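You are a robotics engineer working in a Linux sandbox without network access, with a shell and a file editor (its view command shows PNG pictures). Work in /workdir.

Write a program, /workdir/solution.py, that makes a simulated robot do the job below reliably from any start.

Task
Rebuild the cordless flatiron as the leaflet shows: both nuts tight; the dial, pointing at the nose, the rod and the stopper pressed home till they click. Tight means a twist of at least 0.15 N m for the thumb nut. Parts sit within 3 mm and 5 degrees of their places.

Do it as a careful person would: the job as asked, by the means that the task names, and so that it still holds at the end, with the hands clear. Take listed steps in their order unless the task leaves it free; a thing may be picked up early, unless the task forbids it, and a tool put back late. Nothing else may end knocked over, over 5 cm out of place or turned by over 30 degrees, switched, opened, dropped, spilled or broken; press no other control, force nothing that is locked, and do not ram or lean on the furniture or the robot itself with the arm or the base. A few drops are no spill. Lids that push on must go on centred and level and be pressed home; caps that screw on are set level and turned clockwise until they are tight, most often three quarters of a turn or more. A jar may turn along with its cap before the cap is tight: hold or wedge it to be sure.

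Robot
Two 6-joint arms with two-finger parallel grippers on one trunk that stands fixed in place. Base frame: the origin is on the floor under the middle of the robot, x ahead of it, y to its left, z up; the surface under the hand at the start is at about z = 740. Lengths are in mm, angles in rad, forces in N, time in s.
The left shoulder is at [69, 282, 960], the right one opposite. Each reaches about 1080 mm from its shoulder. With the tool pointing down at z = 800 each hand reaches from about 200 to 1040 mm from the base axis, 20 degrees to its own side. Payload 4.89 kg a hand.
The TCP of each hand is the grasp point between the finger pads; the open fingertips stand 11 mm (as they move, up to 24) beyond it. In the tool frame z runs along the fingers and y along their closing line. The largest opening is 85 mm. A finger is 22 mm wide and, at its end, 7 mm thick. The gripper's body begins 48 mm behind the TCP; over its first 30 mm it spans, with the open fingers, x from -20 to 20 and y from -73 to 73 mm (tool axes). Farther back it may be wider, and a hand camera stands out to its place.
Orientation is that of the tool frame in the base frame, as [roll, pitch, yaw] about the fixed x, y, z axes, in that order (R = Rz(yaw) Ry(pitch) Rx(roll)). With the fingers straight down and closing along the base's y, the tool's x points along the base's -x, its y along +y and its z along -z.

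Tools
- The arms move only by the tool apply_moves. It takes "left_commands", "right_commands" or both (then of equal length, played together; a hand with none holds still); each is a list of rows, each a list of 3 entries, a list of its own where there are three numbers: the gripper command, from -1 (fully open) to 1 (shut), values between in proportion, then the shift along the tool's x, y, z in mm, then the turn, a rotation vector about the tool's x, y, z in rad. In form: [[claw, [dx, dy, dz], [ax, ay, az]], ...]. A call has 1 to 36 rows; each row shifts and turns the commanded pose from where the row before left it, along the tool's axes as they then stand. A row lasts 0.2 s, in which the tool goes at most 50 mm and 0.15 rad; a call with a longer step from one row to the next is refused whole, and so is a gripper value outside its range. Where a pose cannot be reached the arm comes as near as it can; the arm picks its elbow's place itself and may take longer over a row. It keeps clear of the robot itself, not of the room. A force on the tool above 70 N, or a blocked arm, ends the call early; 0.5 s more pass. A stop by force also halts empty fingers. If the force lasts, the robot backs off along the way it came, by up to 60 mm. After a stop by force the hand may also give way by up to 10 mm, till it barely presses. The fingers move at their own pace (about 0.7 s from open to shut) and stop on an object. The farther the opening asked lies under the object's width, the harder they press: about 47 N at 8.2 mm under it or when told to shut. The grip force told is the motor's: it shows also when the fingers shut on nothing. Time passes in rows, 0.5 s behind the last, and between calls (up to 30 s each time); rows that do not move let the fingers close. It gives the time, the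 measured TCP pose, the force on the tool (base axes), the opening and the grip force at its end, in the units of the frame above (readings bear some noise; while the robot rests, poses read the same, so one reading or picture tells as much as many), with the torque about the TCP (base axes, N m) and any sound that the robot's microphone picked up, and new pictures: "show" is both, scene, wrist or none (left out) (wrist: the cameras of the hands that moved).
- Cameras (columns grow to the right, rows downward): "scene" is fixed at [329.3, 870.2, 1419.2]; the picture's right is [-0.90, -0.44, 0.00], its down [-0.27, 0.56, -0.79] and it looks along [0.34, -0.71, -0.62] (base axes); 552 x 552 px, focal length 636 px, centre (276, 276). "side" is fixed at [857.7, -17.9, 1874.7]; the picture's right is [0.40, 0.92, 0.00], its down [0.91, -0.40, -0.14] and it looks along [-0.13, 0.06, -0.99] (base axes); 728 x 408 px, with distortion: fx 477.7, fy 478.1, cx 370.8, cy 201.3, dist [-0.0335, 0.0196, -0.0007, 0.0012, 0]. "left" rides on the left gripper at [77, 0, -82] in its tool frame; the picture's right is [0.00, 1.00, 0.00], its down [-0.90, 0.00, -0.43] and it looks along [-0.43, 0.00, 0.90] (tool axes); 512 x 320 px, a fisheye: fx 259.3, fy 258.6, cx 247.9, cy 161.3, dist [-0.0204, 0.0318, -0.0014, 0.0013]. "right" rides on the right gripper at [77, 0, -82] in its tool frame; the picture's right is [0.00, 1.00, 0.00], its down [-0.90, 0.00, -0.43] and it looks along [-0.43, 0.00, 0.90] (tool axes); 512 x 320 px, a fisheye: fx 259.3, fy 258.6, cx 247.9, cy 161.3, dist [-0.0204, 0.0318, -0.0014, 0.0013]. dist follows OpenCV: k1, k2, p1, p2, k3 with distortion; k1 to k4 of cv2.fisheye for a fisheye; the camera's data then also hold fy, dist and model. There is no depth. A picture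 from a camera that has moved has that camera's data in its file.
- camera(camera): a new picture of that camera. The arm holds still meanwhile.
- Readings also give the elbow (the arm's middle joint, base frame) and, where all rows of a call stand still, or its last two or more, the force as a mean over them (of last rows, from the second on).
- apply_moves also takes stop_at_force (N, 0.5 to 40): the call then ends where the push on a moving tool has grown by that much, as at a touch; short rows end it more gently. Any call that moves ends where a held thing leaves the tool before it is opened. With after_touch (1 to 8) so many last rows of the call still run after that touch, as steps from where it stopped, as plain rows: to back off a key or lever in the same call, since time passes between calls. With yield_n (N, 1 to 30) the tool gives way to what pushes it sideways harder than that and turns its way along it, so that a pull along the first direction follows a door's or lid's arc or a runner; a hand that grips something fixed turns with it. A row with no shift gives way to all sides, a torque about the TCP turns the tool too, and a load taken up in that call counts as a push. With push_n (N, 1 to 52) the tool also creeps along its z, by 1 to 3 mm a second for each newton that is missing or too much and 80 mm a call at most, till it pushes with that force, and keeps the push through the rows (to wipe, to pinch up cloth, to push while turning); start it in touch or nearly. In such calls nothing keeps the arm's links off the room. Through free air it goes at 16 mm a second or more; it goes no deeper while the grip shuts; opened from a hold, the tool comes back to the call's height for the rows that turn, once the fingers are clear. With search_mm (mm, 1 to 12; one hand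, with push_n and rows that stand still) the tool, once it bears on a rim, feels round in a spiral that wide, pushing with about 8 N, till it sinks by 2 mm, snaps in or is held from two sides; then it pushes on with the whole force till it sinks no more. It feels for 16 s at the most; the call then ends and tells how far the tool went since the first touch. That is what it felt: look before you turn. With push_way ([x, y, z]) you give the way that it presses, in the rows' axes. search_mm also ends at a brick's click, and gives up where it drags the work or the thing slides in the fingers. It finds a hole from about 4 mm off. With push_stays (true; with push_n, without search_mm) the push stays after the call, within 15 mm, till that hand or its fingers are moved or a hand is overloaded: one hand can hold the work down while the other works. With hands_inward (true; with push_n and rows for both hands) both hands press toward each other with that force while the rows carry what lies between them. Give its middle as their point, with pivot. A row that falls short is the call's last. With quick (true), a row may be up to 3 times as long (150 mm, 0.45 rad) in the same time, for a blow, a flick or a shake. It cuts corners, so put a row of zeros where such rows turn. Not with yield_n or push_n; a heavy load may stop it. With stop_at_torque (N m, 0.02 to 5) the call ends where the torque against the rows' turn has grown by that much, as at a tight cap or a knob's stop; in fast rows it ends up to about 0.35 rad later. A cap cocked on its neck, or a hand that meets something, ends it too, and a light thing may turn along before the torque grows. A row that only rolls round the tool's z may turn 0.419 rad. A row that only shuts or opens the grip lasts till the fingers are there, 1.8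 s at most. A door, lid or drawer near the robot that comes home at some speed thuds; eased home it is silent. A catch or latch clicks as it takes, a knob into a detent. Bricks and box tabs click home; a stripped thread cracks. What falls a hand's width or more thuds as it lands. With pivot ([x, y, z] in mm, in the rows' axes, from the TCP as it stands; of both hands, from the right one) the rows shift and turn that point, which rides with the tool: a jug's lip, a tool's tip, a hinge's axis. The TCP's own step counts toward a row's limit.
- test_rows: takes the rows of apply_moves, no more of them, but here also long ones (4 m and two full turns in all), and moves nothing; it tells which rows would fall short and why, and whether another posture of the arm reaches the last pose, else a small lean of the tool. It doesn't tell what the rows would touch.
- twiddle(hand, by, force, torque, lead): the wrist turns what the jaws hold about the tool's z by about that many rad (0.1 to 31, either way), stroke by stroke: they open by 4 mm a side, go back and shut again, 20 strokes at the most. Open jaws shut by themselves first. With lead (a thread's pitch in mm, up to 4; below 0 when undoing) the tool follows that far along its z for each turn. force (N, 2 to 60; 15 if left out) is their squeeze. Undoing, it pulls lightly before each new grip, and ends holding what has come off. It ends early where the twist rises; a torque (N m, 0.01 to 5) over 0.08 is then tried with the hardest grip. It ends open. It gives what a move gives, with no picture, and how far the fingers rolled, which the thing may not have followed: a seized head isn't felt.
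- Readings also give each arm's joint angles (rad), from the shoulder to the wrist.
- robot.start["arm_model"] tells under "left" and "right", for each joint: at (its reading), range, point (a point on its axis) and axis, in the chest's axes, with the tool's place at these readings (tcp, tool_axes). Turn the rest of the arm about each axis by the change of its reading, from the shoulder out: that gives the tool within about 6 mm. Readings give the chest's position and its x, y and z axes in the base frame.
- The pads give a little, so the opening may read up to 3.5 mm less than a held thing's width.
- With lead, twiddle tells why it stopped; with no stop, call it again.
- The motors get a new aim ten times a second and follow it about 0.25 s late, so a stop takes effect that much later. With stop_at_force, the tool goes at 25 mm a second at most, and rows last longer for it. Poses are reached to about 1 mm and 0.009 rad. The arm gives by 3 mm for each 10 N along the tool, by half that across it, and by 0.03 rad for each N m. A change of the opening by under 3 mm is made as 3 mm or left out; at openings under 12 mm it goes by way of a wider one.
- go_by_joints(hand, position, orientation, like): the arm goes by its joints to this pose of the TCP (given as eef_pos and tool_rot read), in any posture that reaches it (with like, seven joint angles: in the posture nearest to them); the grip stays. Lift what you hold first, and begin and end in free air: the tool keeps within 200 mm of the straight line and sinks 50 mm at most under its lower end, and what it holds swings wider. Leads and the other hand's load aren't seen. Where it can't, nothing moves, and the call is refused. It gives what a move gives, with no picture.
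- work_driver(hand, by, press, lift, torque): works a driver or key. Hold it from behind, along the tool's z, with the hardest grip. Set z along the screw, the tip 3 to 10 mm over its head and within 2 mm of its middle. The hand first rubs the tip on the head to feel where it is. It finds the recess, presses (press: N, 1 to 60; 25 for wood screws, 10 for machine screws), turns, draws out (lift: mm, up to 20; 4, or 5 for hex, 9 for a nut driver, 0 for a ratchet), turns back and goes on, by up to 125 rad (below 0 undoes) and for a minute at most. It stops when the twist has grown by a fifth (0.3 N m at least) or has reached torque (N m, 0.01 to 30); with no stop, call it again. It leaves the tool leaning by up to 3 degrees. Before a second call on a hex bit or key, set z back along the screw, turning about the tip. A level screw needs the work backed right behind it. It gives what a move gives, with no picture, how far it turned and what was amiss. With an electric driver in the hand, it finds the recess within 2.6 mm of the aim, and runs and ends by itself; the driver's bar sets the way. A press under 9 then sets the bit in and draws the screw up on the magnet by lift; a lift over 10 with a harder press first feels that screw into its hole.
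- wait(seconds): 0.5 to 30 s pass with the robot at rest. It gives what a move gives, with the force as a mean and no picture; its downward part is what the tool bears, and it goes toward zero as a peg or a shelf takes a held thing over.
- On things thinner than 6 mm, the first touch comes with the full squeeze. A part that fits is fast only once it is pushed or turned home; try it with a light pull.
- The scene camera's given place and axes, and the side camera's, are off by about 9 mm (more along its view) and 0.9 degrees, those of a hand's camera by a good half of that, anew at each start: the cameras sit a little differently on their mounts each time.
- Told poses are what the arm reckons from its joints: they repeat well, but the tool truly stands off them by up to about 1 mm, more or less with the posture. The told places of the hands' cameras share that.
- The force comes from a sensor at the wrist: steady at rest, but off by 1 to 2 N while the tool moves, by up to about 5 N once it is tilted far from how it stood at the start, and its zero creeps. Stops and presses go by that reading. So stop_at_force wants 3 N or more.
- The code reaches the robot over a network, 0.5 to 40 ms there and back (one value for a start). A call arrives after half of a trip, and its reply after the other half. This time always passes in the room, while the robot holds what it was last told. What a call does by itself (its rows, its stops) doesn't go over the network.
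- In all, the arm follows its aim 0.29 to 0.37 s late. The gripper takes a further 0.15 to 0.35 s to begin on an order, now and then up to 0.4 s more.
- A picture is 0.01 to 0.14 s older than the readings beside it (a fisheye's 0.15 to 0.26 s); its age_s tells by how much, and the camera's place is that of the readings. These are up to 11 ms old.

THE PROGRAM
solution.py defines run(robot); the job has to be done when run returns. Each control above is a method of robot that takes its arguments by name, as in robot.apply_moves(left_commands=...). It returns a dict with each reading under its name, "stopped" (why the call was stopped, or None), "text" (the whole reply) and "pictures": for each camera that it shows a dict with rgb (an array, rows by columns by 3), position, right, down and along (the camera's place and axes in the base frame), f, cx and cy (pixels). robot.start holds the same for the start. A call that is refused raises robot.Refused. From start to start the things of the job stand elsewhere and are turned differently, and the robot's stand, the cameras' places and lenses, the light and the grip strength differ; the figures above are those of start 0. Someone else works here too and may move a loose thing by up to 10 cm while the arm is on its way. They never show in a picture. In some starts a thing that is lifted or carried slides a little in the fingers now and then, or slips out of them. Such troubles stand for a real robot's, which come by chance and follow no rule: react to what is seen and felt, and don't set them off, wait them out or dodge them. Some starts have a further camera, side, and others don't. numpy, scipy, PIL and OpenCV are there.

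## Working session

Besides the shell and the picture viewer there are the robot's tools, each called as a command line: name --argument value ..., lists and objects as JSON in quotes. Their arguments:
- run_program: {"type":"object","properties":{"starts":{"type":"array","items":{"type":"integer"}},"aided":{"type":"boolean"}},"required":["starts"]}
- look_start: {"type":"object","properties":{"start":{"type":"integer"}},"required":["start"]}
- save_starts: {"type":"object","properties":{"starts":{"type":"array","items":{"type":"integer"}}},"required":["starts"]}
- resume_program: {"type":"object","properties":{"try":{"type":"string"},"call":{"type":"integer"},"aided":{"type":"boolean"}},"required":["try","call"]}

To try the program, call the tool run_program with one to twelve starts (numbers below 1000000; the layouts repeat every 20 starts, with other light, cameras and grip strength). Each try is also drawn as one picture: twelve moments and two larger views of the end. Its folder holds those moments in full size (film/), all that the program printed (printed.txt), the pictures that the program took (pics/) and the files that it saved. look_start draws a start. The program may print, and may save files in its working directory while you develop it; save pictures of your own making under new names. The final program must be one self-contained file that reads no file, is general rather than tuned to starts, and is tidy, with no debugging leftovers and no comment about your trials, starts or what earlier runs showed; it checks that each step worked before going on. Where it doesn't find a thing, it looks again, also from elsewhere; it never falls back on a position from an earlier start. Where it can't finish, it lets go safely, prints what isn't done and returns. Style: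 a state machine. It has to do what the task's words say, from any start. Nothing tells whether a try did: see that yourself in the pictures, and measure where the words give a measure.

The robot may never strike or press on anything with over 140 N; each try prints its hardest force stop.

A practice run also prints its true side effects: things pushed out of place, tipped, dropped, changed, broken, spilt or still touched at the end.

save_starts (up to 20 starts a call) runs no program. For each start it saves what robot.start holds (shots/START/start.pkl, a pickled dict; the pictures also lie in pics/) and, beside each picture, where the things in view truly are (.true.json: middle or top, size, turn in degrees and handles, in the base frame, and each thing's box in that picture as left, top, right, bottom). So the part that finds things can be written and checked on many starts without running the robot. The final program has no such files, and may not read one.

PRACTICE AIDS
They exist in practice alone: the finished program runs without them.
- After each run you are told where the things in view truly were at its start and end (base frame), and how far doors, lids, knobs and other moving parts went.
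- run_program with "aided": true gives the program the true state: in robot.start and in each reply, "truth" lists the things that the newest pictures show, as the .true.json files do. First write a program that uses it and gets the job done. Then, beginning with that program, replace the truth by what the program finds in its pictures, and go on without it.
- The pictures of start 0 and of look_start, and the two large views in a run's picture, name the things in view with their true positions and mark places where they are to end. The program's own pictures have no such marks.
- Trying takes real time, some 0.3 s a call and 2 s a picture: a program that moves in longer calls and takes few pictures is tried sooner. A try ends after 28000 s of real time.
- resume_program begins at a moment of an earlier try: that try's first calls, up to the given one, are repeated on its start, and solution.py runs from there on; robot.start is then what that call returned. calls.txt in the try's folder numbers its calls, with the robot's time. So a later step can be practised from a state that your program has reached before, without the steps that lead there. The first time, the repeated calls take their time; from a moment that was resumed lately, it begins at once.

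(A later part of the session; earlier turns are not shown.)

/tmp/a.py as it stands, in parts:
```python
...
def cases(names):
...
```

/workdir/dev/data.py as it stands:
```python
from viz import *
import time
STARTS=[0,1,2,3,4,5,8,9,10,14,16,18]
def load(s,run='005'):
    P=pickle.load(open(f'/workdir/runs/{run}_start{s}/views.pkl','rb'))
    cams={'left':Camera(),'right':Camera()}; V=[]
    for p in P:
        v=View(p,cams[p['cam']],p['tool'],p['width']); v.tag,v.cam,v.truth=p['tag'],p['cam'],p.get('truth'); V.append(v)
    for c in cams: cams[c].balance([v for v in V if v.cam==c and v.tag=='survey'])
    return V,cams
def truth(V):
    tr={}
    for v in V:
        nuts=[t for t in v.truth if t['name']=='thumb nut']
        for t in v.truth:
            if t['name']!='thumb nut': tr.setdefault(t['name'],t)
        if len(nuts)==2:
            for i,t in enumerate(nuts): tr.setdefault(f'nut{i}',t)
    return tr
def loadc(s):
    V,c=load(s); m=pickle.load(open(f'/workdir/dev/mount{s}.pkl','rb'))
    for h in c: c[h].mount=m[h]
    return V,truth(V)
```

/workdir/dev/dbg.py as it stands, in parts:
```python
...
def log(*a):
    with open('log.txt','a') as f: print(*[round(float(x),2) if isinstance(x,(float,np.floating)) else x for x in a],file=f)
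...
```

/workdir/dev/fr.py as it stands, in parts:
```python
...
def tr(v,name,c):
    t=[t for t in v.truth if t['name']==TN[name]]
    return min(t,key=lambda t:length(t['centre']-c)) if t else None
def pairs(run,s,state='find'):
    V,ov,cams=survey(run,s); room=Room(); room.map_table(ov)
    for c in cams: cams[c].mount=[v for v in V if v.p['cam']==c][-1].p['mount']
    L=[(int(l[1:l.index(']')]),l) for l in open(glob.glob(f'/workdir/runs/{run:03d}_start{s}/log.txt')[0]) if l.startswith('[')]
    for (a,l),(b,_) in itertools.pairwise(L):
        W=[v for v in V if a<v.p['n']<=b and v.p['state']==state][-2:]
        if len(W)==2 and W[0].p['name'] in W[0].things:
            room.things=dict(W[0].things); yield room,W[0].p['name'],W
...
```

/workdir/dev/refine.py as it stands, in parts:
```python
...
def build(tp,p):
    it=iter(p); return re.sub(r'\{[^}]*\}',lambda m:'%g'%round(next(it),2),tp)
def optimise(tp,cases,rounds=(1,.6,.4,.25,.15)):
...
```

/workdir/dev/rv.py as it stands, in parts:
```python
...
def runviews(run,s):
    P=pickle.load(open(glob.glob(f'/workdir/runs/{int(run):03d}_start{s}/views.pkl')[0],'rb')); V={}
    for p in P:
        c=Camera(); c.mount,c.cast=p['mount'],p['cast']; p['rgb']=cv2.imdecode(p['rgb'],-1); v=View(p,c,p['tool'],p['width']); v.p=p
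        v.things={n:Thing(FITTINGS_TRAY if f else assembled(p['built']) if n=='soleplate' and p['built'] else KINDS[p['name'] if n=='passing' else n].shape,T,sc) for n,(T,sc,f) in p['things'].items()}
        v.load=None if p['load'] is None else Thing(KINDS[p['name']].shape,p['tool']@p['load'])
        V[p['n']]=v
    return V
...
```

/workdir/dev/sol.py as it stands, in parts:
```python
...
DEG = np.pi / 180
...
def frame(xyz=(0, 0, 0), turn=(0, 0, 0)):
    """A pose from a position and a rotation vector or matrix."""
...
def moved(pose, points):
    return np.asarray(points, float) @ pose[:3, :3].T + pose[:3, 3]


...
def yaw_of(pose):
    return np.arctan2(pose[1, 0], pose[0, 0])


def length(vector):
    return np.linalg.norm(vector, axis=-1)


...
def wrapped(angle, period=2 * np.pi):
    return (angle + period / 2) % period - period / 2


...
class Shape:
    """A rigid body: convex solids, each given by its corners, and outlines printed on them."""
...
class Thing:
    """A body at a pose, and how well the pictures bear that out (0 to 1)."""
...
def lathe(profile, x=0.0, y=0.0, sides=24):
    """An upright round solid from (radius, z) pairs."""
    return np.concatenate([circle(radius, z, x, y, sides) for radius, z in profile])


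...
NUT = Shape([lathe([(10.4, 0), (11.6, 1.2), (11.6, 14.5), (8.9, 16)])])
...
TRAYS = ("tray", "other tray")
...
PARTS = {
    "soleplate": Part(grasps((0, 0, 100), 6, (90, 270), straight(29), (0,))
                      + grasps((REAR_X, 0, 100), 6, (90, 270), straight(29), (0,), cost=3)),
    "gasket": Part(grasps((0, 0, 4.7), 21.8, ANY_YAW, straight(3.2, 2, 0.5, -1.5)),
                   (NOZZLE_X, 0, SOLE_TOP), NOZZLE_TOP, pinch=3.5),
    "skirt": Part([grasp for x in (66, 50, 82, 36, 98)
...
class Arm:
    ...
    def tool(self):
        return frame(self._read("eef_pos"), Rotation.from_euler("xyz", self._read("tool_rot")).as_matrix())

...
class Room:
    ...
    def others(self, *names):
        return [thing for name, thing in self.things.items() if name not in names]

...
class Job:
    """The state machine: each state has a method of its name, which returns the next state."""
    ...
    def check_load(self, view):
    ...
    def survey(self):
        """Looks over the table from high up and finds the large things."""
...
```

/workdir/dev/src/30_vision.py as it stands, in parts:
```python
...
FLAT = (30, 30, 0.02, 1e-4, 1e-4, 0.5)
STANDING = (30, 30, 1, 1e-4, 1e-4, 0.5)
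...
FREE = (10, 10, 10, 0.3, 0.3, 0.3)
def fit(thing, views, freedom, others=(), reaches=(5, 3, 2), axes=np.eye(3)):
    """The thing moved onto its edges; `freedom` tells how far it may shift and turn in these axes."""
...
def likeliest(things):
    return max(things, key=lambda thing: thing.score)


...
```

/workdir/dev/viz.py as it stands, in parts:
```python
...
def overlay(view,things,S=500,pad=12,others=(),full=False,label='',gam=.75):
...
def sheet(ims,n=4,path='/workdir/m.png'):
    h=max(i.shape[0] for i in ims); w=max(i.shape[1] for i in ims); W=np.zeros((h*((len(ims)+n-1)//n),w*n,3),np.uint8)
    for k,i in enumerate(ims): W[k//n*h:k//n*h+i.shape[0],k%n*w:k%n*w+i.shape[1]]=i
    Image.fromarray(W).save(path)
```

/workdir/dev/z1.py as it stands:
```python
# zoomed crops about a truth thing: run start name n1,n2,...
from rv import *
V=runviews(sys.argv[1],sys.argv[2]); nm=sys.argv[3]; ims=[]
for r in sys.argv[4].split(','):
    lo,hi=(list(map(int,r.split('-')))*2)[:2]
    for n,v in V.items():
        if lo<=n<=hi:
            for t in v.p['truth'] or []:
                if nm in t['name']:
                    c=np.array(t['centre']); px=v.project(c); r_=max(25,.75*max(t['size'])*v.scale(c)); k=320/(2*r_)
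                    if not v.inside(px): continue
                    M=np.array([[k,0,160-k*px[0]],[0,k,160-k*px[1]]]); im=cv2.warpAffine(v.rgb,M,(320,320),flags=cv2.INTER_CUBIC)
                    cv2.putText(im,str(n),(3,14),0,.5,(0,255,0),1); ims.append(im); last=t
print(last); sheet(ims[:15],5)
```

View /workdir/m.png

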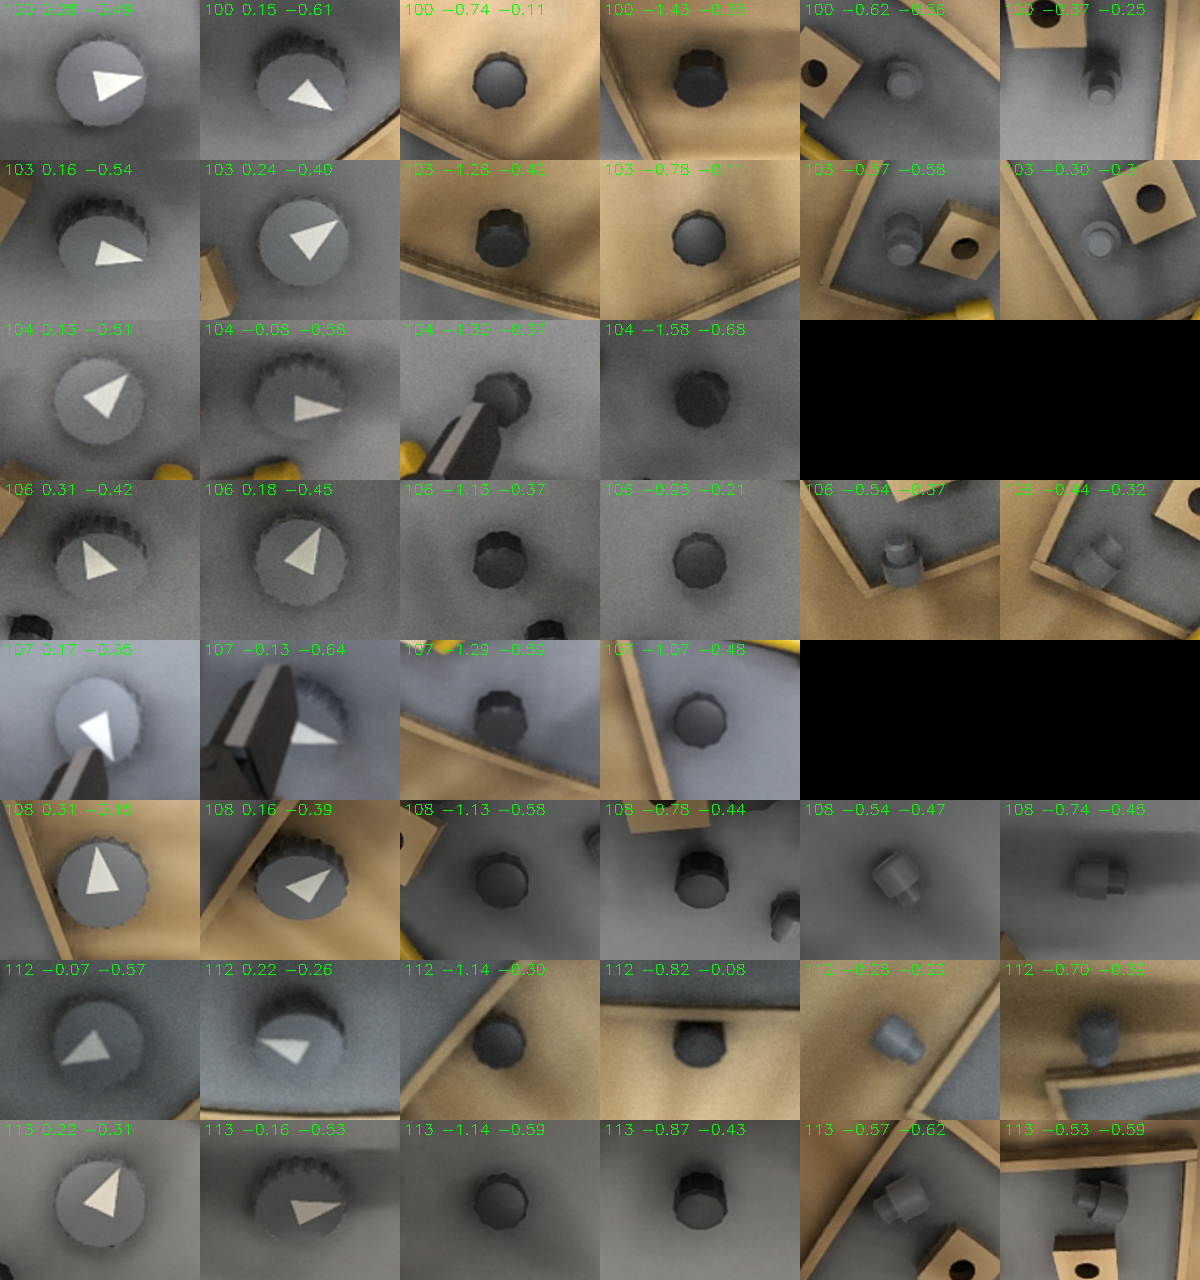

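```bash
cd /workdir/dev; export OMP_NUM_THREADS=1 OPENBLAS_NUM_THREADS=1; python z1.py 9 105 skirt 120-150; sed -n '/GRIP skirt/,/FIND skirt/p' ../runs/009_start105/log.txt | head -16 | cut -c1-260; sed -n '/\[438\] t=/,/FIND/p' ../runs/009_start100/log.txt | cut -c1-260; sed -n '114,121p' ../runs/009_start105/calls.txt | cut -c1-200
```

```text
{'name': 'iron skirt', 'centre': [582.0, -244.0, 754.0], 'size': [238.0, 106.0, 27.0], 'yaw': -20.0, 'tilt': 173, 'foot_top_z': [727.0, 782.0]}
[105] t=173 cpu=24 GRIP skirt l
  plan MOUNT pitch 0 cost 0.0 yaw 0.55 lee 0
    [108]  z 818.7 F [0.1 0.1 0.2] w 71.2 g 0.1 
    [113] {'stop_at_force': 7} z 777.8 F [0.3 0.3 0.5] w 71.2 g 0.1 
    [114]  z 777.9 F [-0.3  0.   0.9] w 54.1 g 35.8 
[115] t=186 cpu=24 MOUNT skirt l
  load [ 0.1 -0.2  6.2] r [-0.2 -0.3  0.1] 0.76 err [-1.2  0.2  0.3] true yaw 1.0 tilt 0
    [118]  z 908.1 F [0.1 0.  0.4] w 44.5 g 0.1 heard: thud | stopped in row 8: the held thing left the tool
  SETBACK mount the left arm stopped on its way: stopped in row 8 (left hand): the held thing left the tool; the commanded pose is now the measured one
[118] t=194 cpu=24 RECOVER skirt l
    [119]  z 908.1 F [ 0.3 -0.1  0.6] w 71.2 g 0.0 
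    [121]  z 928.3 F [ 0.1  0.2 -0.2] w 85.1 g 0.0 
[121] t=198 cpu=24 FIND skirt l
[438] t=998 cpu=43 MOUNT stopper r
    [439]  z 853.2 F [ 0.   0.  -0.1] w 9.2 g 0.0 stopped in row 7: the held thing left the tool
  SETBACK mount the right arm stopped on its way: stopped in row 7 (right hand): the held thing left the tool; the commanded pose is now the measured one
[439] t=1000 cpu=43 RECOVER stopper r
    [440]  z 853.4 F [ 0.2 -0.1 -0.7] w 36.3 g 0.0 
    [442]  z 883.3 F [ 0.1  0.3 -1. ] w 85.1 g 0.1 
[442] t=1004 cpu=43 FIND stopper r
114 185.1 s apply_moves
115 186.1 s apply_moves
116 192.0 s apply_moves
117 192.0 s camera
118 194.5 s apply_moves
119 196.0 s apply_moves
120 197.0 s apply_moves
121 198.3 s apply_moves
```

View /workdir/m.png

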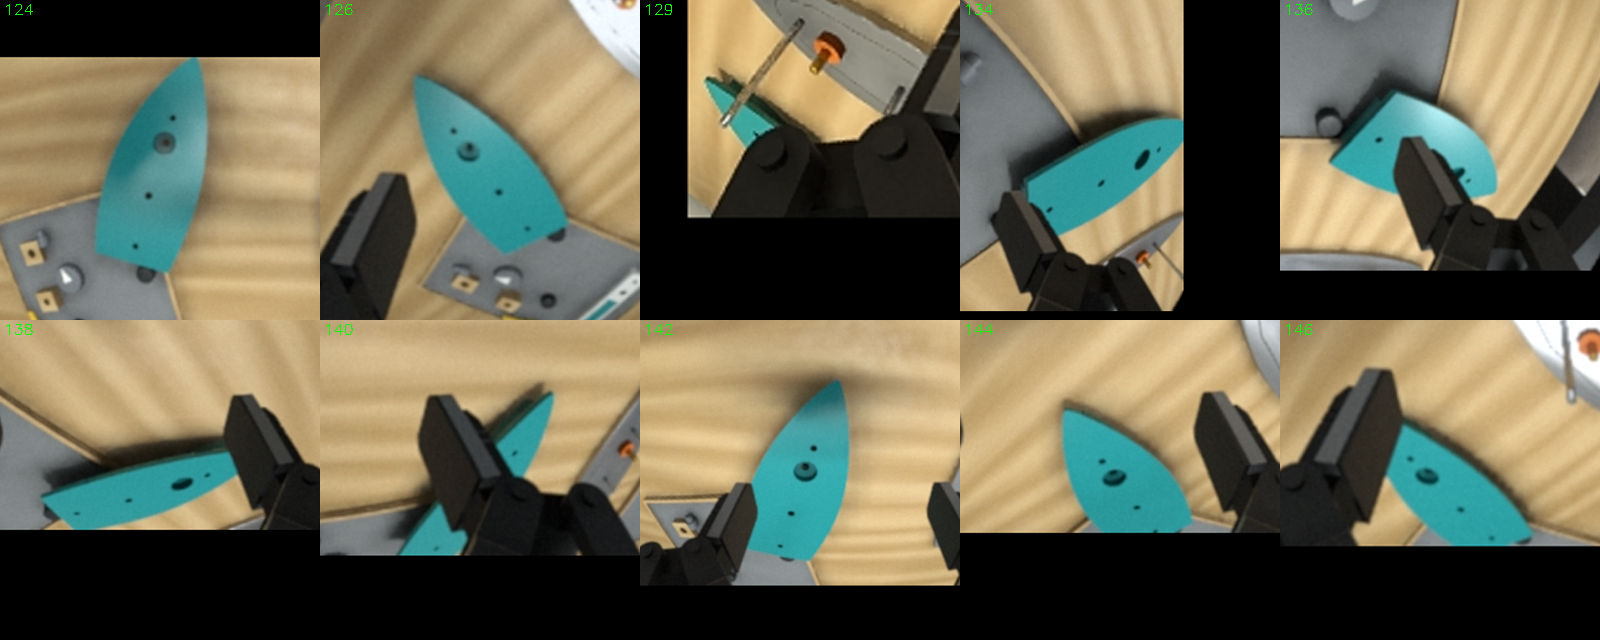

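```bash
cd /workdir/dev; export OMP_NUM_THREADS=1 OPENBLAS_NUM_THREADS=1; cat > sl.py <<'E'
import sys,glob,re,numpy as np
for run in sys.argv[1:]:
  for d in sorted(glob.glob(f'/workdir/runs/{int(run):03d}_*')):
    out=[]
    for l in open(d+'/log.txt'):
        if l.startswith('['): st=l.split(None,3)[3].strip()[:-2]; k=0; prev=np.zeros(6)
        if l.startswith('  load'):
            k+=1; a=np.array(' '.join(re.findall(r'\[(.*?)\]',l)[:2]).split(),float)
            if (np.abs(a-prev)>[2,2,2,4,4,6]).any(): out.append(f'{st}#{k} {a[:3]} {a[3:]}')
            prev=a
    print(d[-8:],'; '.join(out))
E
python sl.py 7 8 9; python - <<'E'
from fr import *
R={}
for s in (100,103,106,108,112,113):
    V,ov,cams=survey(9,s)
    for c in cams: cams[c].mount=[v for v in V if v.p['cam']==c][-1].p['mount']
    M=[v for v in V if v.p['state']=='mount']
    for name,g in itertools.groupby(M,lambda v:v.p['name']):
        W=list(g)[-3:]
        for v in W: v.carried=[Thing(v.load.shape,v.tool@W[2].p['load'])]
        iron=W[2].things['soleplate']; oth=[t for n,t in W[2].things.items() if n not in('soleplate',)+TRAYS]
        f=[fit(iron,[W[i] for i in I],STANDING,oth,(4,3,2)) for I in((0,1,2),(0,2),(2,))]; p=np.array(PARTS[name].seat)
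        R.setdefault(name,[]).append([length((moved(x.pose,p)-moved(f[0].pose,p))[:2]) for x in f[1:]+[W[0].things['soleplate']]])
for n,r in R.items(): print(n,np.mean(r,0),np.max(r,0))
E
```

```text
7_start4 MOUNT heel block#1 [-2.7 -0.1  3.1] [-0.   0.   0.4]; MOUNT handle#1 [0.1 0.5 2.9] [-0.8  0.   0. ]
7_start5 
_start10 MOUNT heel block#1 [-3.5 -0.1  3.6] [-0.   1.   0.4]; MOUNT front nut#1 [-2.   0.6  3.2] [ 0.5 -1.7  3.4]; MOUNT rear nut#1 [-2.1  0.5  3.1] [-1.6  1.   1.4]; MOUNT stopper#1 [-1.1  0.7  1.4] [ 2.3  6.  -0.1]
_start16 MOUNT heel block#3 [-0.5  0.1  7.6] [ 0.2  1.8 -0.4]; MOUNT front nut#1 [-2.2  0.1 10.5] [ 1.3 -1.9  1.3]; MOUNT rear nut#1 [-2.5  0.2  3.2] [ 2.8  3.9 -5.1]; MOUNT stopper#1 [-0.8 -0.4  1.5] [-3.4  5.  -3. ]
8_start2 MOUNT front nut#1 [-0.4  0.5  1.6] [ -1.1 -11.    0.4]; MOUNT rear nut#1 [-2.8  0.5  2.6] [-0.1 -0.4  1.9]; MOUNT stopper#2 [-2.1  0.2  2.7] [ 0.7  4.  -1.2]
8_start7 
start100 MOUNT heel block#3 [1.2 0.  6.1] [-0.1  1.8  0.2]; MOUNT stopper#1 [ 3.2  0.4 -1.3] [ -9.8  -4.  -14.7]; MOUNT stopper#2 [0.9 0.1 3.1] [-10.4  -0.8 -13. ]; MOUNT rod#1 [2.2 0.2 0. ] [ 0.  -0.  -0.5]
start101 
start103 MOUNT dial#1 [-1.   0.2 -0.3] [-0.1 -0.2 -8.9]
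start104 MOUNT skirt#2 [0.8 0.3 3.9] [0.4 0.3 0.1]; MOUNT heel block#1 [-6.4  0.   6.8] [-0.   4.2  0.1]; MOUNT front nut#1 [-2.1  0.2 -0. ] [0.2 0.1 0.9]
start105 MOUNT skirt#1 [ 0.1 -0.2  6.2] [-0.2 -0.3  0.1]
start106 
start107 MOUNT front nut#1 [-1.5  0.5  2.2] [-0.9 -0.4 -2.1]
start108 MOUNT heel block#3 [ 2.4  0.1 -0.6] [ 0.3  2.8 -0.1]
start109 MOUNT gasket#3 [-1.5  0.4  1.6] [  1.1 -10.7  -0.4]
start111 
start112 MOUNT front nut#1 [-2.8  0.8  5.4] [-4.5 -3.9 -7.4]
start113 MOUNT heel block#1 [-1.3  0.1  2.7] [0.2 1.4 0.5]; MOUNT heel block#3 [ 0.5  0.  -0.8] [ 0.  -0.1  0.4]
gasket [0.15 0.31 0.45] [0.3  0.49 0.65]
skirt [0.25 0.   0.77] [0.52 0.   1.3 ]
dial [0.12 0.27 1.07] [0.3  0.61 2.33]
heel block [0.16 0.21 0.84] [0.22 0.44 1.57]
tank [0.35 0.65 0.39] [0.54 0.94 0.63]
handle [0.3  0.68 0.9 ] [0.71 1.42 1.89]
front nut [0.11 0.23 0.39] [0.21 0.41 0.54]
rear nut [0.1  0.18 0.23] [0.16 0.54 0.43]
stopper [0.19 0.29 0.69] [0.46 0.58 1.26]
rod [0.33 0.61 0.34] [0.5  1.2  0.49]
```

```bash
cd /workdir/dev; export OMP_NUM_THREADS=1 OPENBLAS_NUM_THREADS=1; cat t11.py; python - <<'E'
import sys,glob,re,numpy as np
for run in (8,9):
  for d in sorted(glob.glob(f'/workdir/runs/{int(run):03d}_*')):
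    for l in open(d+'/log.txt'):
        if l.startswith('['): st=l.split(None,3)[3].strip()[:-2]; k=0; n=l.split()[0]
        if l.startswith('  load'):
            k+=1; b=re.findall(r'\[(.*?)\]',l)
            if len(b)>2 and (np.abs(np.array(b[2].split(),float))>1.5).any() and run==9: print(d[-3:],n,st[6:],k,re.sub(' +',' ',l.split('true')[0][6:]))
E
```

```text
from rv import *
TN={'skirt':'skirt','tank':'tank','heel block':'heel','handle':'handle','dial':'dial','gasket':'gasket','front nut':'nut','rear nut':'nut','rod':'rod','stopper':'stopper'}
class R: start=pickle.load(open('/workdir/shots/7/start.pkl','rb')); Refused=KeyError
for a in sys.argv[2:]:
    run,s=a.split(':'); V=runviews(run,s); j=Job(R); last=None; out={}
    for v in V.values():
        nm=v.p['name']
        if not v.load: last=None; continue
        if sys.argv[1]!='all' and not any(w in nm for w in sys.argv[1].split(',')): continue
        j.to_do=[nm]
        if last is None: j.arm.load=Thing(v.load.shape,v.p['load'])
        last=1; j.check_load(v); h=v.carried[0]; t=min((t for t in v.p['truth'] if TN[nm] in t['name']),key=lambda t:length(t['centre']-h.centre))
        out.setdefault(nm,[]).append(np.r_[(h.centre-t['centre'])@v.tool[:3,:3],h.score,np.arccos(h.pose[2,2])/DEG,t['tilt']])
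    for nm,o in out.items(): print(a,nm,np.mean(o,0).round(1),o[-1][:4].round(1))
100 [460] stopper 1  [ 3.2 0.4 -1.3] r [ -9.8 -4. -14.7] 0.74 err [ 2. 1. -4.2] 
100 [635] rod 1  [2.2 0.2 0. ] r [ 0. -0. -0.5] 0.69 err [ 1.7 0.5 -1. ] 
100 [635] rod 2  [2. 0.2 0. ] r [ 0. -0. -0.5] 0.75 err [ 0.9 0.3 -1.7] 
100 [635] rod 3  [2.1 0.3 0. ] r [ 0. -0. -0.7] 0.76 err [ 1.8 0.4 -1.1] 
103 [191] heel block 3  [-0.8 -0.2 1.3] r [0.1 1.3 0.3] 0.75 err [-1.1 0.5 2. ] 
103 [285] front nut 1  [0.5 0.3 0.5] r [0. 0.2 3.8] 0.89 err [ 0.5 2. -0. ] 
103 [285] front nut 2  [0.4 0.3 0.5] r [0. 0.2 5.3] 0.89 err [ 0.1 1.9 -0.2] 
104 [262] handle 1  [-0.9 0.5 0.5] r [-0.7 -0.5 0.1] 0.81 err [-0.4 0.2 1.8] 
104 [293] front nut 1  [-2.1 0.2 -0. ] r [0.2 0.1 0.9] 0.86 err [-1.7 0.8 3.2] 
104 [293] front nut 2  [-2.1 0.3 -0. ] r [0.2 0.1 1.7] 0.87 err [-1.5 0.2 3.4] 
104 [293] front nut 3  [-2.1 0.3 -0.1] r [0.2 0.1 2.5] 0.84 err [-1.4 0. 2.9] 
106 [113] skirt 2  [ 0.5 0.1 -0.1] r [ 0.3 -0.1 -0.1] 0.7 err [ 1.8 -0.2 -1.4] 
107 [268] handle 1  [-0.3 0.5 1.2] r [-0.4 0. 0.1] 0.72 err [0.4 0.2 1.7] 
107 [297] front nut 1  [-1.5 0.5 2.2] r [-0.9 -0.4 -2.1] 0.86 err [-1.4 0.2 2.6] 
107 [297] front nut 2  [-1.5 0.5 2.2] r [-0.9 -0.4 -2.1] 0.9 err [-1.6 0.2 2. ] 
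107 [297] front nut 3  [-1.5 0.5 2.2] r [-0.9 -0.4 -1.6] 0.88 err [-1.3 0.7 2.1] 
109 [85] gasket 3  [-1.5 0.4 1.6] r [ 1.1 -10.7 -0.4] 0.47 err [-1.7 -0.3 2.3] 
112 [123] skirt 1  [ 0.2 0.7 -0.3] r [ 0.2 -0.1 0.3] 0.72 err [ 2. 0.5 -0.7] 
112 [157] dial 1  [ 0.2 0.2 -0.3] r [-0.2 0.1 -0.8] 0.7 err [ 0.4 0.1 -2. ] 
112 [157] dial 3  [ 0.2 0.2 -0.3] r [-0.2 0.1 -0.6] 0.64 err [ 0.9 0.6 -2.2] 
112 [286] front nut 1  [-2.8 0.8 5.4] r [-4.5 -3.9 -7.4] 0.9 err [-2.9 -0.7 3.2] 
112 [286] front nut 2  [-2.9 0.8 5.4] r [-4.5 -3.9 -7.1] 0.9 err [-2.3 0. 2.7] 
112 [286] front nut 3  [-2.8 0.8 5.4] r [-4.5 -3.9 -6.8] 0.9 err [-2.6 -0.6 2.8] 
113 [114] skirt 1  [-0.2 0.3 1.2] r [ 0.2 -0.1 -0. ] 0.77 err [ 2.2 -0.5 0.3] 
113 [114] skirt 2  [-0.1 0.4 1. ] r [ 0.4 -0. 0.1] 0.75 err [1.6 0.3 0.1] 
113 [114] skirt 3  [-0.2 0.3 1.3] r [ 0.2 -0. 0. ] 0.77 err [ 2.3 -0. -0. ] 
113 [191] heel block 1  [-1.3 0.1 2.7] r [0.2 1.4 0.5] 0.82 err [ 0.4 -0.2 2.1] 
113 [191] heel block 2  [-1.2 0. 2.6] r [0.3 1.3 0.6] 0.79 err [0.6 0.1 2.6] 
113 [191] heel block 3  [ 0.5 0. -0.8] r [ 0. -0.1 0.4] 0.65 err [ 1.7 -0.2 -0.9] 
```

```bash
cd /workdir/dev; export OMP_NUM_THREADS=1 OPENBLAS_NUM_THREADS=1; cat > z3.py <<'E'
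# in-hand zooms: z3.py run start:name:index ...  (prior = blue, fitted = red)
from rv import *
class R: start=pickle.load(open('/workdir/shots/7/start.pkl','rb')); Refused=KeyError
ims=[]
for a in sys.argv[2:]:
    s,nm,i=a.split(':'); W=[v for v in runviews(sys.argv[1],s).values() if v.load and nm in v.p['name']]; v=W[int(i)]
    j=Job(R); j.to_do=[v.p['name']]; j.arm.load=Thing(v.load.shape,v.p['load'])
    try: j.check_load(v)
    except Exception as e: print(e)
    h=v.carried[0]; v.carried=[]
    im=overlay(v,[h],400,label=f'{a} {h.score:.2f}',gam=.55); ims.append(im)
sheet(ims,4)
E
python z3.py 9 112:front:0 107:front:0 106:front:0 104:front:0 109:gasket:1 109:gasket:2 100:stopper:0 113:heel:0
```

```text
(no output)
```

View /workdir/m.png

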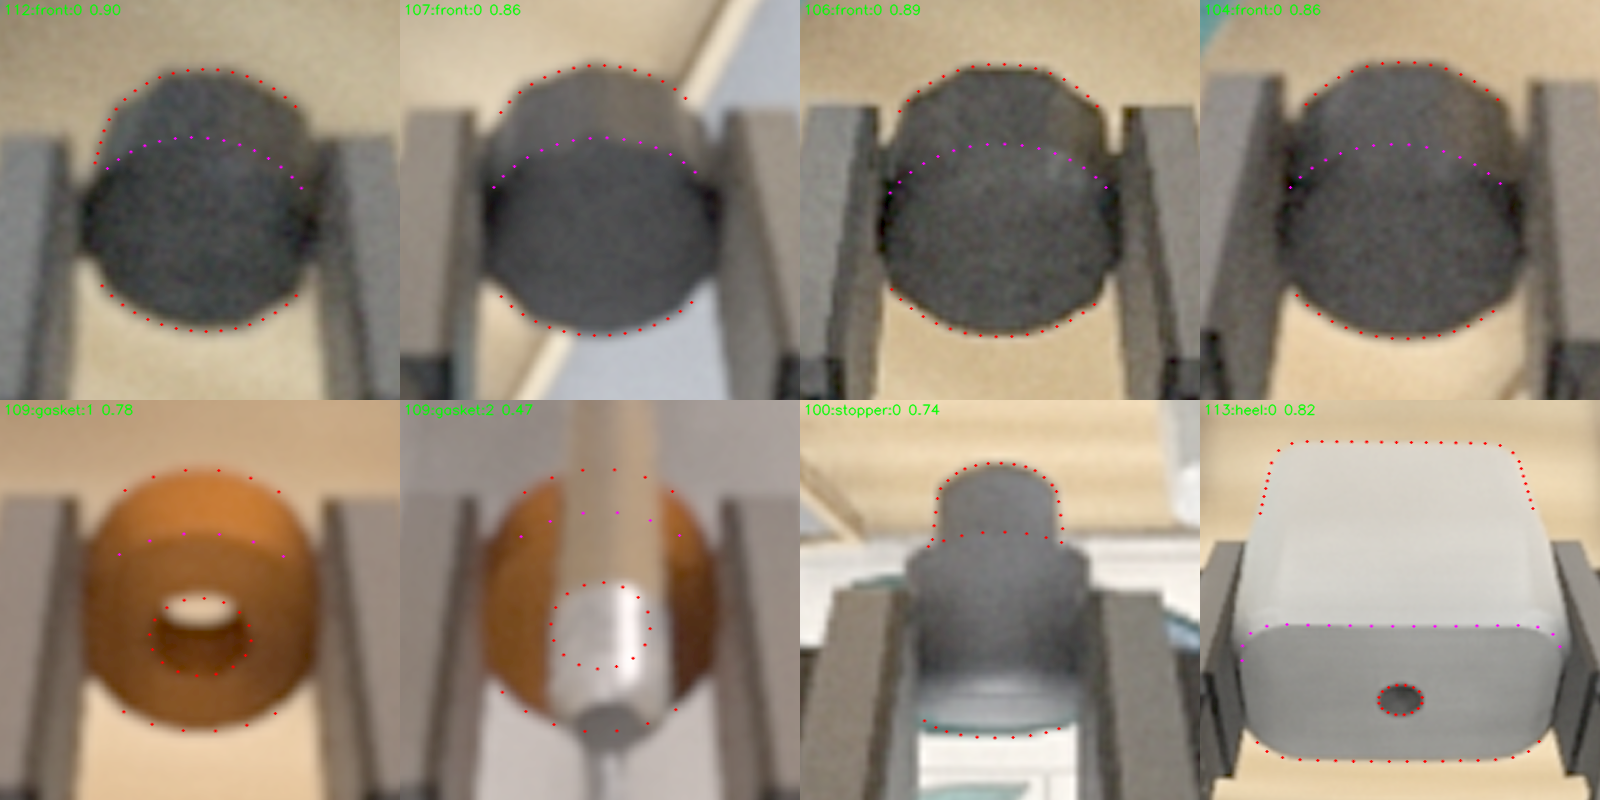

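```bash
cd /workdir/dev; export OMP_NUM_THREADS=1 OPENBLAS_NUM_THREADS=1; python - <<'E'
import sys,glob,re,numpy as np
for run in (7,8,9):
  for d in sorted(glob.glob(f'/workdir/runs/{int(run):03d}_*')):
    rows={}
    for l in open(d+'/log.txt'):
        if l.startswith('['): st=l.split(None,3)[3].strip()[:-2]; n=l.split()[0]
        if l.startswith('  found'): f=l[l.index('tilt'):].split('true')[0]
        if l.startswith('  load'):
            b=[np.array(x.split(),float) for x in re.findall(r'\[(.*?)\]',l)]
            if len(b)>2: rows.setdefault((n,st[6:],f),[]).append(np.r_[(b[0]-b[2])[[0,2]],float(l.split()[-1])].round(1).tolist())
    for k,r in rows.items():
        if np.abs(np.array(r)[:,:2]).max()>2.0: print(d[-3:],*k,r)
E
grep -h -B1 "MOUNT .* nut" ../runs/009*/log.txt | grep -o "w [0-9.]* g" | tr '\n' ' '; grep -o '"name": "thumb nut"[^}]*' ../shots/0/pics/000_scene.true.json | head -1; python - <<'E'
import json; d=json.load(open('/workdir/shots/0/pics/000_scene.true.json')); d=d if isinstance(d,list) else d['things']; print([(t['name'],t['size']) for t in d])
E
cat refine.py | head -40
```

```text
t10 [216] heel block tilt 0.0 score 0.67 err [ 0.  -0.2  0.5]  [[-3.8, 4.0, 1.0], [-3.2, 4.3, 1.0], [-3.2, 4.2, 0.0]]
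t16 [186] heel block tilt 0.0 score 0.77 err [-0.5  1.4  0.5]  [[0.7, 0.4, 0.0], [0.7, 0.4, 0.0], [0.4, 6.2, 1.0]]
t16 [278] front nut tilt 0.0 score 0.76 err [ 0.3  1.  -0. ]  [[-0.2, 7.0, 1.0], [0.1, 7.8, 1.0], [0.4, 7.7, 3.0]]
100 [196] heel block tilt 0.0 score 0.75 err [0.2 0.4 0.5]  [[0.5, 0.5, 0.0], [0.0, 0.3, 0.0], [2.6, 4.9, 1.0]]
100 [460] stopper tilt 92.0 score 0.58 err [-0.4 -0.4  0.4]  [[1.2, 2.9, 1.0], [0.7, 3.0, 1.0], [0.7, 2.2, 1.0]]
104 [115] skirt tilt 0.0 score 0.77 err [-1.1  0.1  0.5]  [[-0.1, 0.9, 0.0], [-0.6, 4.5, 0.0], [-0.2, 4.3, 0.0]]
104 [192] heel block tilt 0.0 score 0.74 err [ 0.  -0.4  0.5]  [[-6.9, 7.5, 4.0], [-6.0, 7.6, 4.0], [-6.8, 6.9, 0.0]]
104 [293] front nut tilt 0.0 score 0.51 err [-0.9  0.6 -0. ]  [[-0.4, -3.2, 0.0], [-0.6, -3.4, 0.0], [-0.7, -3.0, 0.0]]
105 [115] skirt tilt 0.0 score 0.79 err [ 0.5 -0.5  0.5]  [[1.3, 5.9, 0.0]]
112 [286] front nut tilt 0.0 score 0.72 err [ 0.4 -0.5 -0. ]  [[0.1, 2.2, 10.0], [-0.6, 2.7, 10.0], [-0.2, 2.6, 6.0]]
113 [114] skirt tilt 0.0 score 0.72 err [-2.2 -0.3  0.5]  [[-2.4, 0.9, 0.0], [-1.7, 0.9, 0.0], [-2.5, 1.3, 1.0]]
w 23.1 g w 23.8 g w 23.6 g w 23.2 g w 23.2 g w 23.9 g w 23.2 g w 23.2 g w 24.0 g w 23.2 g w 24.4 g w 23.6 g w 23.7 g w 24.1 g "name": "thumb nut", "centre": [665.0, -84.0, 748.0], "size": [24.0, 24.0, 16.0], "yaw": 87.0, "tilt": 0, "foot_top_z": [740.0, 756.0], "box": [324, 229, 337, 243]
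[('soleplate', [240.0, 108.0, 110.0]), ('steam gasket', [22.0, 21.0, 10.0]), ('iron skirt', [238.0, 106.0, 27.0]), ('water tank', [93.0, 52.0, 55.0]), ('heel block', [34.0, 52.0, 55.0]), ('iron handle', [179.0, 30.0, 16.0]), ('thermostat dial', [42.0, 42.0, 13.0]), ('thumb nut', [24.0, 24.0, 16.0]), ('thumb nut', [24.0, 24.0, 16.0]), ('anti-scale rod', [18.0, 18.0, 60.0]), ('filler stopper', [18.0, 18.0, 23.0]), ('housing tray', [250.0, 310.0, 11.0]), ('fittings tray', [250.0, 310.0, 26.0])]
from data import *
import sys,re
def scaled(o,x0,x1,sy):
    a,b=o[0][0],o[-1][0]; return [(x0+(x-a)*(x1-x0)/(b-a),y*sy/54) for x,y in o]
T={
'soleplate':"""(lambda O:Shape([mirrored((0,scaled(O,{-71},{167.5},{53.3})),({8},O)),lathe([(3,8),(3,{108}),(1.5,110)],0,sides=12),lathe([(3,8),(3,{108}),(1.5,110)],{147},sides=12),lathe([({4},8),({4},{44}),(2.5,{46})],{28},sides=12),lathe([({3},8),({3},{38}),(1.5,{40})],{87},sides=12)],spacing=4))([({-72},0.8),(-52,{13.2}),(-32,{24.3}),(-12,{34.0}),(8,{42.0}),(28,{48.0}),(48,{51.8}),(68,{53.7}),(88,{54.0}),(108,{53.4}),(128,{51.7}),(148,{49.2}),({168},{46.0})])""",
'iron skirt':"""(lambda O:Shape([mirrored((0,O),({7},scaled(O,{-69},{166.5},{53})),({11},scaled(O,{-64},{165},{49}))),mirrored((10,[({-50},{10}),({-15},{26}),(-5,{27}),({165.5},{27})]),(20,[({-50},{10}),({-15},{26}),(-5,{27}),({165.5},{27})])),lathe([(2.5,20),(2.5,25.5),(1.2,27)],REAR_X,16,8),lathe([(2.5,20),(2.5,25.5),(1.2,27)],REAR_X,-16,8)],[circle({3.3},20),circle({4.3},20,{28}),circle({4.0},20,{87}),circle({3.3},20,{147})],spacing=4))([({-71},0.8),(-51.2,{12.7}),(-31.3,{23.6}),(-11.5,{33.2}),(8.3,{41.1}),(28.2,{47.0}),(48,{50.8}),(67.8,{52.7}),(87.7,{53.0}),(107.5,{52.4}),(127.3,{50.7}),(147.2,{48.2}),({167},{45.0})])""",
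'water tank':"""(lambda z:Shape([mirrored((0,[({-49},{9}),({-15},{25}),({-5},26),({44},26)]),({24},[({-49},{9}),({-15},{25}),({-5},{25.5}),({44},{25.5})]),(z,[({-47},{8}),({-15},{24}),({-5},{24.5}),({44},{24.5})])),mirrored((z,[({-17},{24}),({43},{24})]),({51},[({-15.5},{22}),({42},{22})]),(55,[({-15},{19}),({42},{19})]))],[circle({3.3},55),circle({5.3},55,{28}),circle({5.8},z,{-32})],spacing=3))({29})""",
'heel block':"""(lambda a,b,c:Shape([mirrored((0,rounded(-a,a,{26},{8})),({52},rounded(-b,b,{24.5},{8})),({55},rounded(-c,c,{23},{7})))],[circle({3.3},55)],spacing=3))({17},{15.5},{14.5})""",
'iron handle':"""(lambda w:Shape([mirrored((0,rounded({-15},{162},{14},{9})),({3},rounded({-16},{163},{15},{10})),({13},rounded({-16},{163},{15},{10})),(16,rounded({-14},{161},{13},{8})))],[circle({3.3},16),circle({5.5},16,{28}),circle({3.3},16,{147}),rectangle(({50.5},{126.5}),(-w,w),{16})],spacing=3))({9})""",
'steam gasket':"""(lambda z:Shape([lathe([({11},0),({11},z)])],[circle({4.3},z)]))({9.5})""",
'thermostat dial':"""(lambda x,y,z:Shape([lathe([({20.7},0),({20.4},{9}),({19},z)],sides=32)],[[({-19},0,z+.2),(x,-y,z+.2),(x,y,z+.2)]]))({0},{7.5},{12.5})""",
'nut0':"""Shape([lathe([({11.8},0),({11.8},{14}),({10.3},16)])])""",
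}
def build(tp,p):
    it=iter(p); return re.sub(r'\{[^}]*\}',lambda m:'%g'%round(next(it),2),tp)
def optimise(tp,cases,rounds=(1,.6,.4,.25,.15)):
    p=np.array([float(x) for x in re.findall(r'\{([^}]*)\}',tp)]); p0=p.copy()
    def cost(p):
        sh=eval(build(tp,p)); f=0
        for t,W,O,fr in cases:
            for v in W:
                m=Matches(v,Thing(sh,t.pose),O,2.5); tr=m.choose(np.zeros(len(m.points)),.8)[1]; f+=((tr-.25)*m.weights*np.where(m.sure,1,.7)).sum()
        return f
    for st in rounds:
        sh=eval(build(tp,p))
        for c in cases: c[0]=fit(Thing(sh,c[0].pose),c[1],c[3],c[2])
        f=cost(p); k=f*.0004
        for i in range(len(p)):
            for sg in(1,-1):
                n=0
                while n<3:
                    q=p.copy(); q[i]+=sg*st; g=cost(q)
                    if g-k*(q[i]-p0[i])**2>f-k*(p[i]-p0[i])**2: p,f=q,g; n+=1
                    else: break
                if n: break
    return build(tp,p.round(1)),np.mean([c[0].score for c in cases])
if __name__=='__main__':
  for n in sys.argv[1:]:
    cases=[]
```

```bash
cd /workdir/dev; export OMP_NUM_THREADS=1 OPENBLAS_NUM_THREADS=1; cat > rn.py <<'E'
from fr import *
import refine
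tp="""Shape([lathe([({10.8},0),({11.8},{1.0}),({11.8},{13.5}),({9.5},{15.3}),({4},16)],sides=12)])"""
import re
sh=eval(refine.build(tp,[float(x) for x in re.findall(r'\{([^}]*)\}',tp)])); cases=[]; old=[]
for run,s in [(9,s) for s in (100,103,104,106,107,108,112,113)]+[(8,7)]:
    for room,name,W in pairs(run,s):
        if 'nut' in name:
            t=tr(W[1],name,room.things[name].centre)
            if t['tilt']: continue
            P=frame(np.r_[t['centre'][:2],t['foot_top_z'][0]]); O=room.others(name)
            b=likeliest(fit(Thing(sh,P@frame(turn=a*DEG*Z)),W,FLAT,O) for a in(0,10,20)); cases.append([b,W,O,FLAT]); o=fit(Thing(NUT,P),W,FLAT,O)
            print(s,round(o.score,2),round(fit(o,W,FREE,O).score,2),round(b.score,2),round(wrapped(yaw_of(b.pose)/DEG-t['yaw'],30)))
print(refine.optimise(tp,cases,(.6,.4,.25,.15,.1)))
E
python rn.py
```

```text
100 0.67 0.76 0.7 -5
100 0.61 0.77 0.7 10
100 0.77 0.77 0.78 2
103 0.8 0.8 0.74 -5
103 0.76 0.77 0.75 10
103 0.79 0.81 0.78 -8
104 0.51 0.64 0.56 7
106 0.72 0.74 0.74 14
106 0.62 0.65 0.64 -5
107 0.69 0.7 0.67 4
108 0.71 0.75 0.72 14
108 0.68 0.69 0.62 7
112 0.73 0.76 0.7 11
112 0.67 0.66 0.6 -10
113 0.79 0.8 0.74 10
113 0.79 0.8 0.77 9
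113 0.68 0.68 0.66 7
('Shape([lathe([(10.6,0),(11.4,0.6),(11.6,14.2),(9.4,15.4),(4,16)],sides=12)])', np.float64(0.7230089737761544))
```

```bash
cd /workdir/dev; sed -n '/\[343\] t=/,/FIND/p' ../runs/009_start100/log.txt | cut -c1-230; grep -B2 -A22 '\[391\] t=' ../runs/009_start108/log.txt | cut -c1-200; cat fake.py | head -50
```

```text
[343] t=683 cpu=37 GRIP rear nut r
  plan MOUNT pitch 0 cost 0.0 yaw 0.0 lee 0
    [346]  z 806.3 F [ 0.1  0.5 -0.3] w 41.2 g 0.3 
    [350] {'stop_at_force': 7} z 772.3 F [0.2 0.3 0.3] w 41.2 g 0.0 
    [351]  z 772.3 F [0.3 0.4 0.1] w 14.5 g 0.1 
    [352]  z 772.3 F [0.1 0.3 0.2] w 41.2 g 0.0 
  SETBACK grip the fingers did not close on the rear nut
[352] t=695 cpu=37 RECOVER rear nut r
    [354]  z 802.8 F [ 0.4  0.4 -0.5] w 85.1 g 0.1 
[354] t=697 cpu=37 FIND rear nut r
[387] t=934 cpu=43 FIND stopper r
  found [ 752.7 -303.8  755.4] yaw 87.79 tilt 92.0 score 0.53 err [-0.3  0.2  0.4] true yaw -2.0 tilt 92
[391] t=940 cpu=44 GRIP stopper r
  plan MOUNT pitch -40 cost 7.0 yaw -92.21 lee 2.5
  SETBACK grip no clear way for the right arm
[391] t=940 cpu=45 RECOVER stopper r
[391] t=940 cpu=45 FIND stopper r
  found [ 752.3 -303.9  755.4] yaw 88.08 tilt 92.0 score 0.48 err [-0.7  0.1  0.4] true yaw -2.0 tilt 92
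[395] t=945 cpu=46 GRIP stopper r
  plan MOUNT pitch -40 cost 7.0 yaw -91.92 lee 2.5
  SETBACK grip no clear way for the right arm
[395] t=945 cpu=47 RECOVER stopper r
[395] t=945 cpu=47 FIND stopper r
  found [ 752.5 -303.8  755.4] yaw 86.73 tilt 92.0 score 0.5 err [-0.5  0.2  0.4] true yaw -2.0 tilt 92
[399] t=951 cpu=48 GRIP stopper r
  plan MOUNT pitch -40 cost 7.0 yaw -93.27 lee 1
    [402]  z 809.1 F [ 3.  -0.8  2.9] w 30.4 g 0.1 
    [404] {'stop_at_force': 7} z 771.0 F [ 3.  -0.6  3.3] w 30.4 g 0.1 
    [405]  z 770.9 F [ 3.  -0.9  3.9] w 16.8 g 30.2 
[406] t=963 cpu=48 MOUNT stopper r
  load [ 0.1  0.1 -0.4] r [ 0.2 -0.2  1. ] 0.69 err [ 0.2  0.2 -0.9] true yaw 64.0 tilt 0
  load [ 0.1  0.2 -0.4] r [ 0.2 -0.2 -0.4] 0.71 err [ 0.6  0.2 -0.6] true yaw 64.0 tilt 0
  iron [554.9  -1.6 740. ] 0.9 0.64 err [1.9 0.2 0. ] true yaw 1.0 tilt 0
  load [ 0.   0.3 -0.4] r [ 0.2 -0.2 -1.7] 0.72 err [-0.   0.8 -0.4] true yaw 64.0 tilt 0
  iron [554.9  -1.4 740. ] 0.77 0.62 err [1.9 0.3 0. ] true yaw 1.0 tilt 0
    [415] {'stop_at_force': 9} z 826.7 F [-0.6 -0.8  0.3] w 16.8 g 30.3 
    [416] {'push_n': 7} z 825.5 F [-0.4 -1.5  9. ] w 16.8 g 30.1 
    [417]  z 825.6 F [ 1.1 -0.3  0.9] w 35.5 g 0.1 
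    [419]  z 881.5 F [ 0.8 -0.1 -0.5] w 84.8 g 0.0 
import pickle,sys,json,glob,time
sys.path.insert(0,'/workdir')
from solution import *
class R:
    class Refused(Exception): pass
    def __init__(s,n):
        s.start=pickle.load(open(f'/workdir/shots/{n}/start.pkl','rb')); s.r=dict(s.start); s.rows=0
        th={}
        for f in glob.glob(f'/workdir/shots/{n}/pics/*.true.json'):
            for t in json.load(open(f))['things']: th[t['name'],tuple(t['centre'])]=t
        s.tr=list(th.values())
    def camera(s,camera): return dict(pictures={camera:dict(s.start['pictures'][camera])},truth=s.tr)
    def apply_moves(s,**k):
        for h in('left','right'):
            if h+'_commands' in k:
                T=frame(s.r[h+'_eef_pos'],Rotation.from_euler('xyz',s.r[h+'_tool_rot']).as_matrix())
                for c,d,a in k[h+'_commands']:
                    assert length(d)<=50 and length(a)<=.15; T=T@frame(d,a); s.rows+=1
                s.r=dict(s.r); s.r[h+'_eef_pos']=T[:3,3]; s.r[h+'_tool_rot']=Rotation.from_matrix(T[:3,:3]).as_euler('xyz')
        return s.r
r=R(7); t=time.time(); run(r); print(r.rows,time.time()-t)
```

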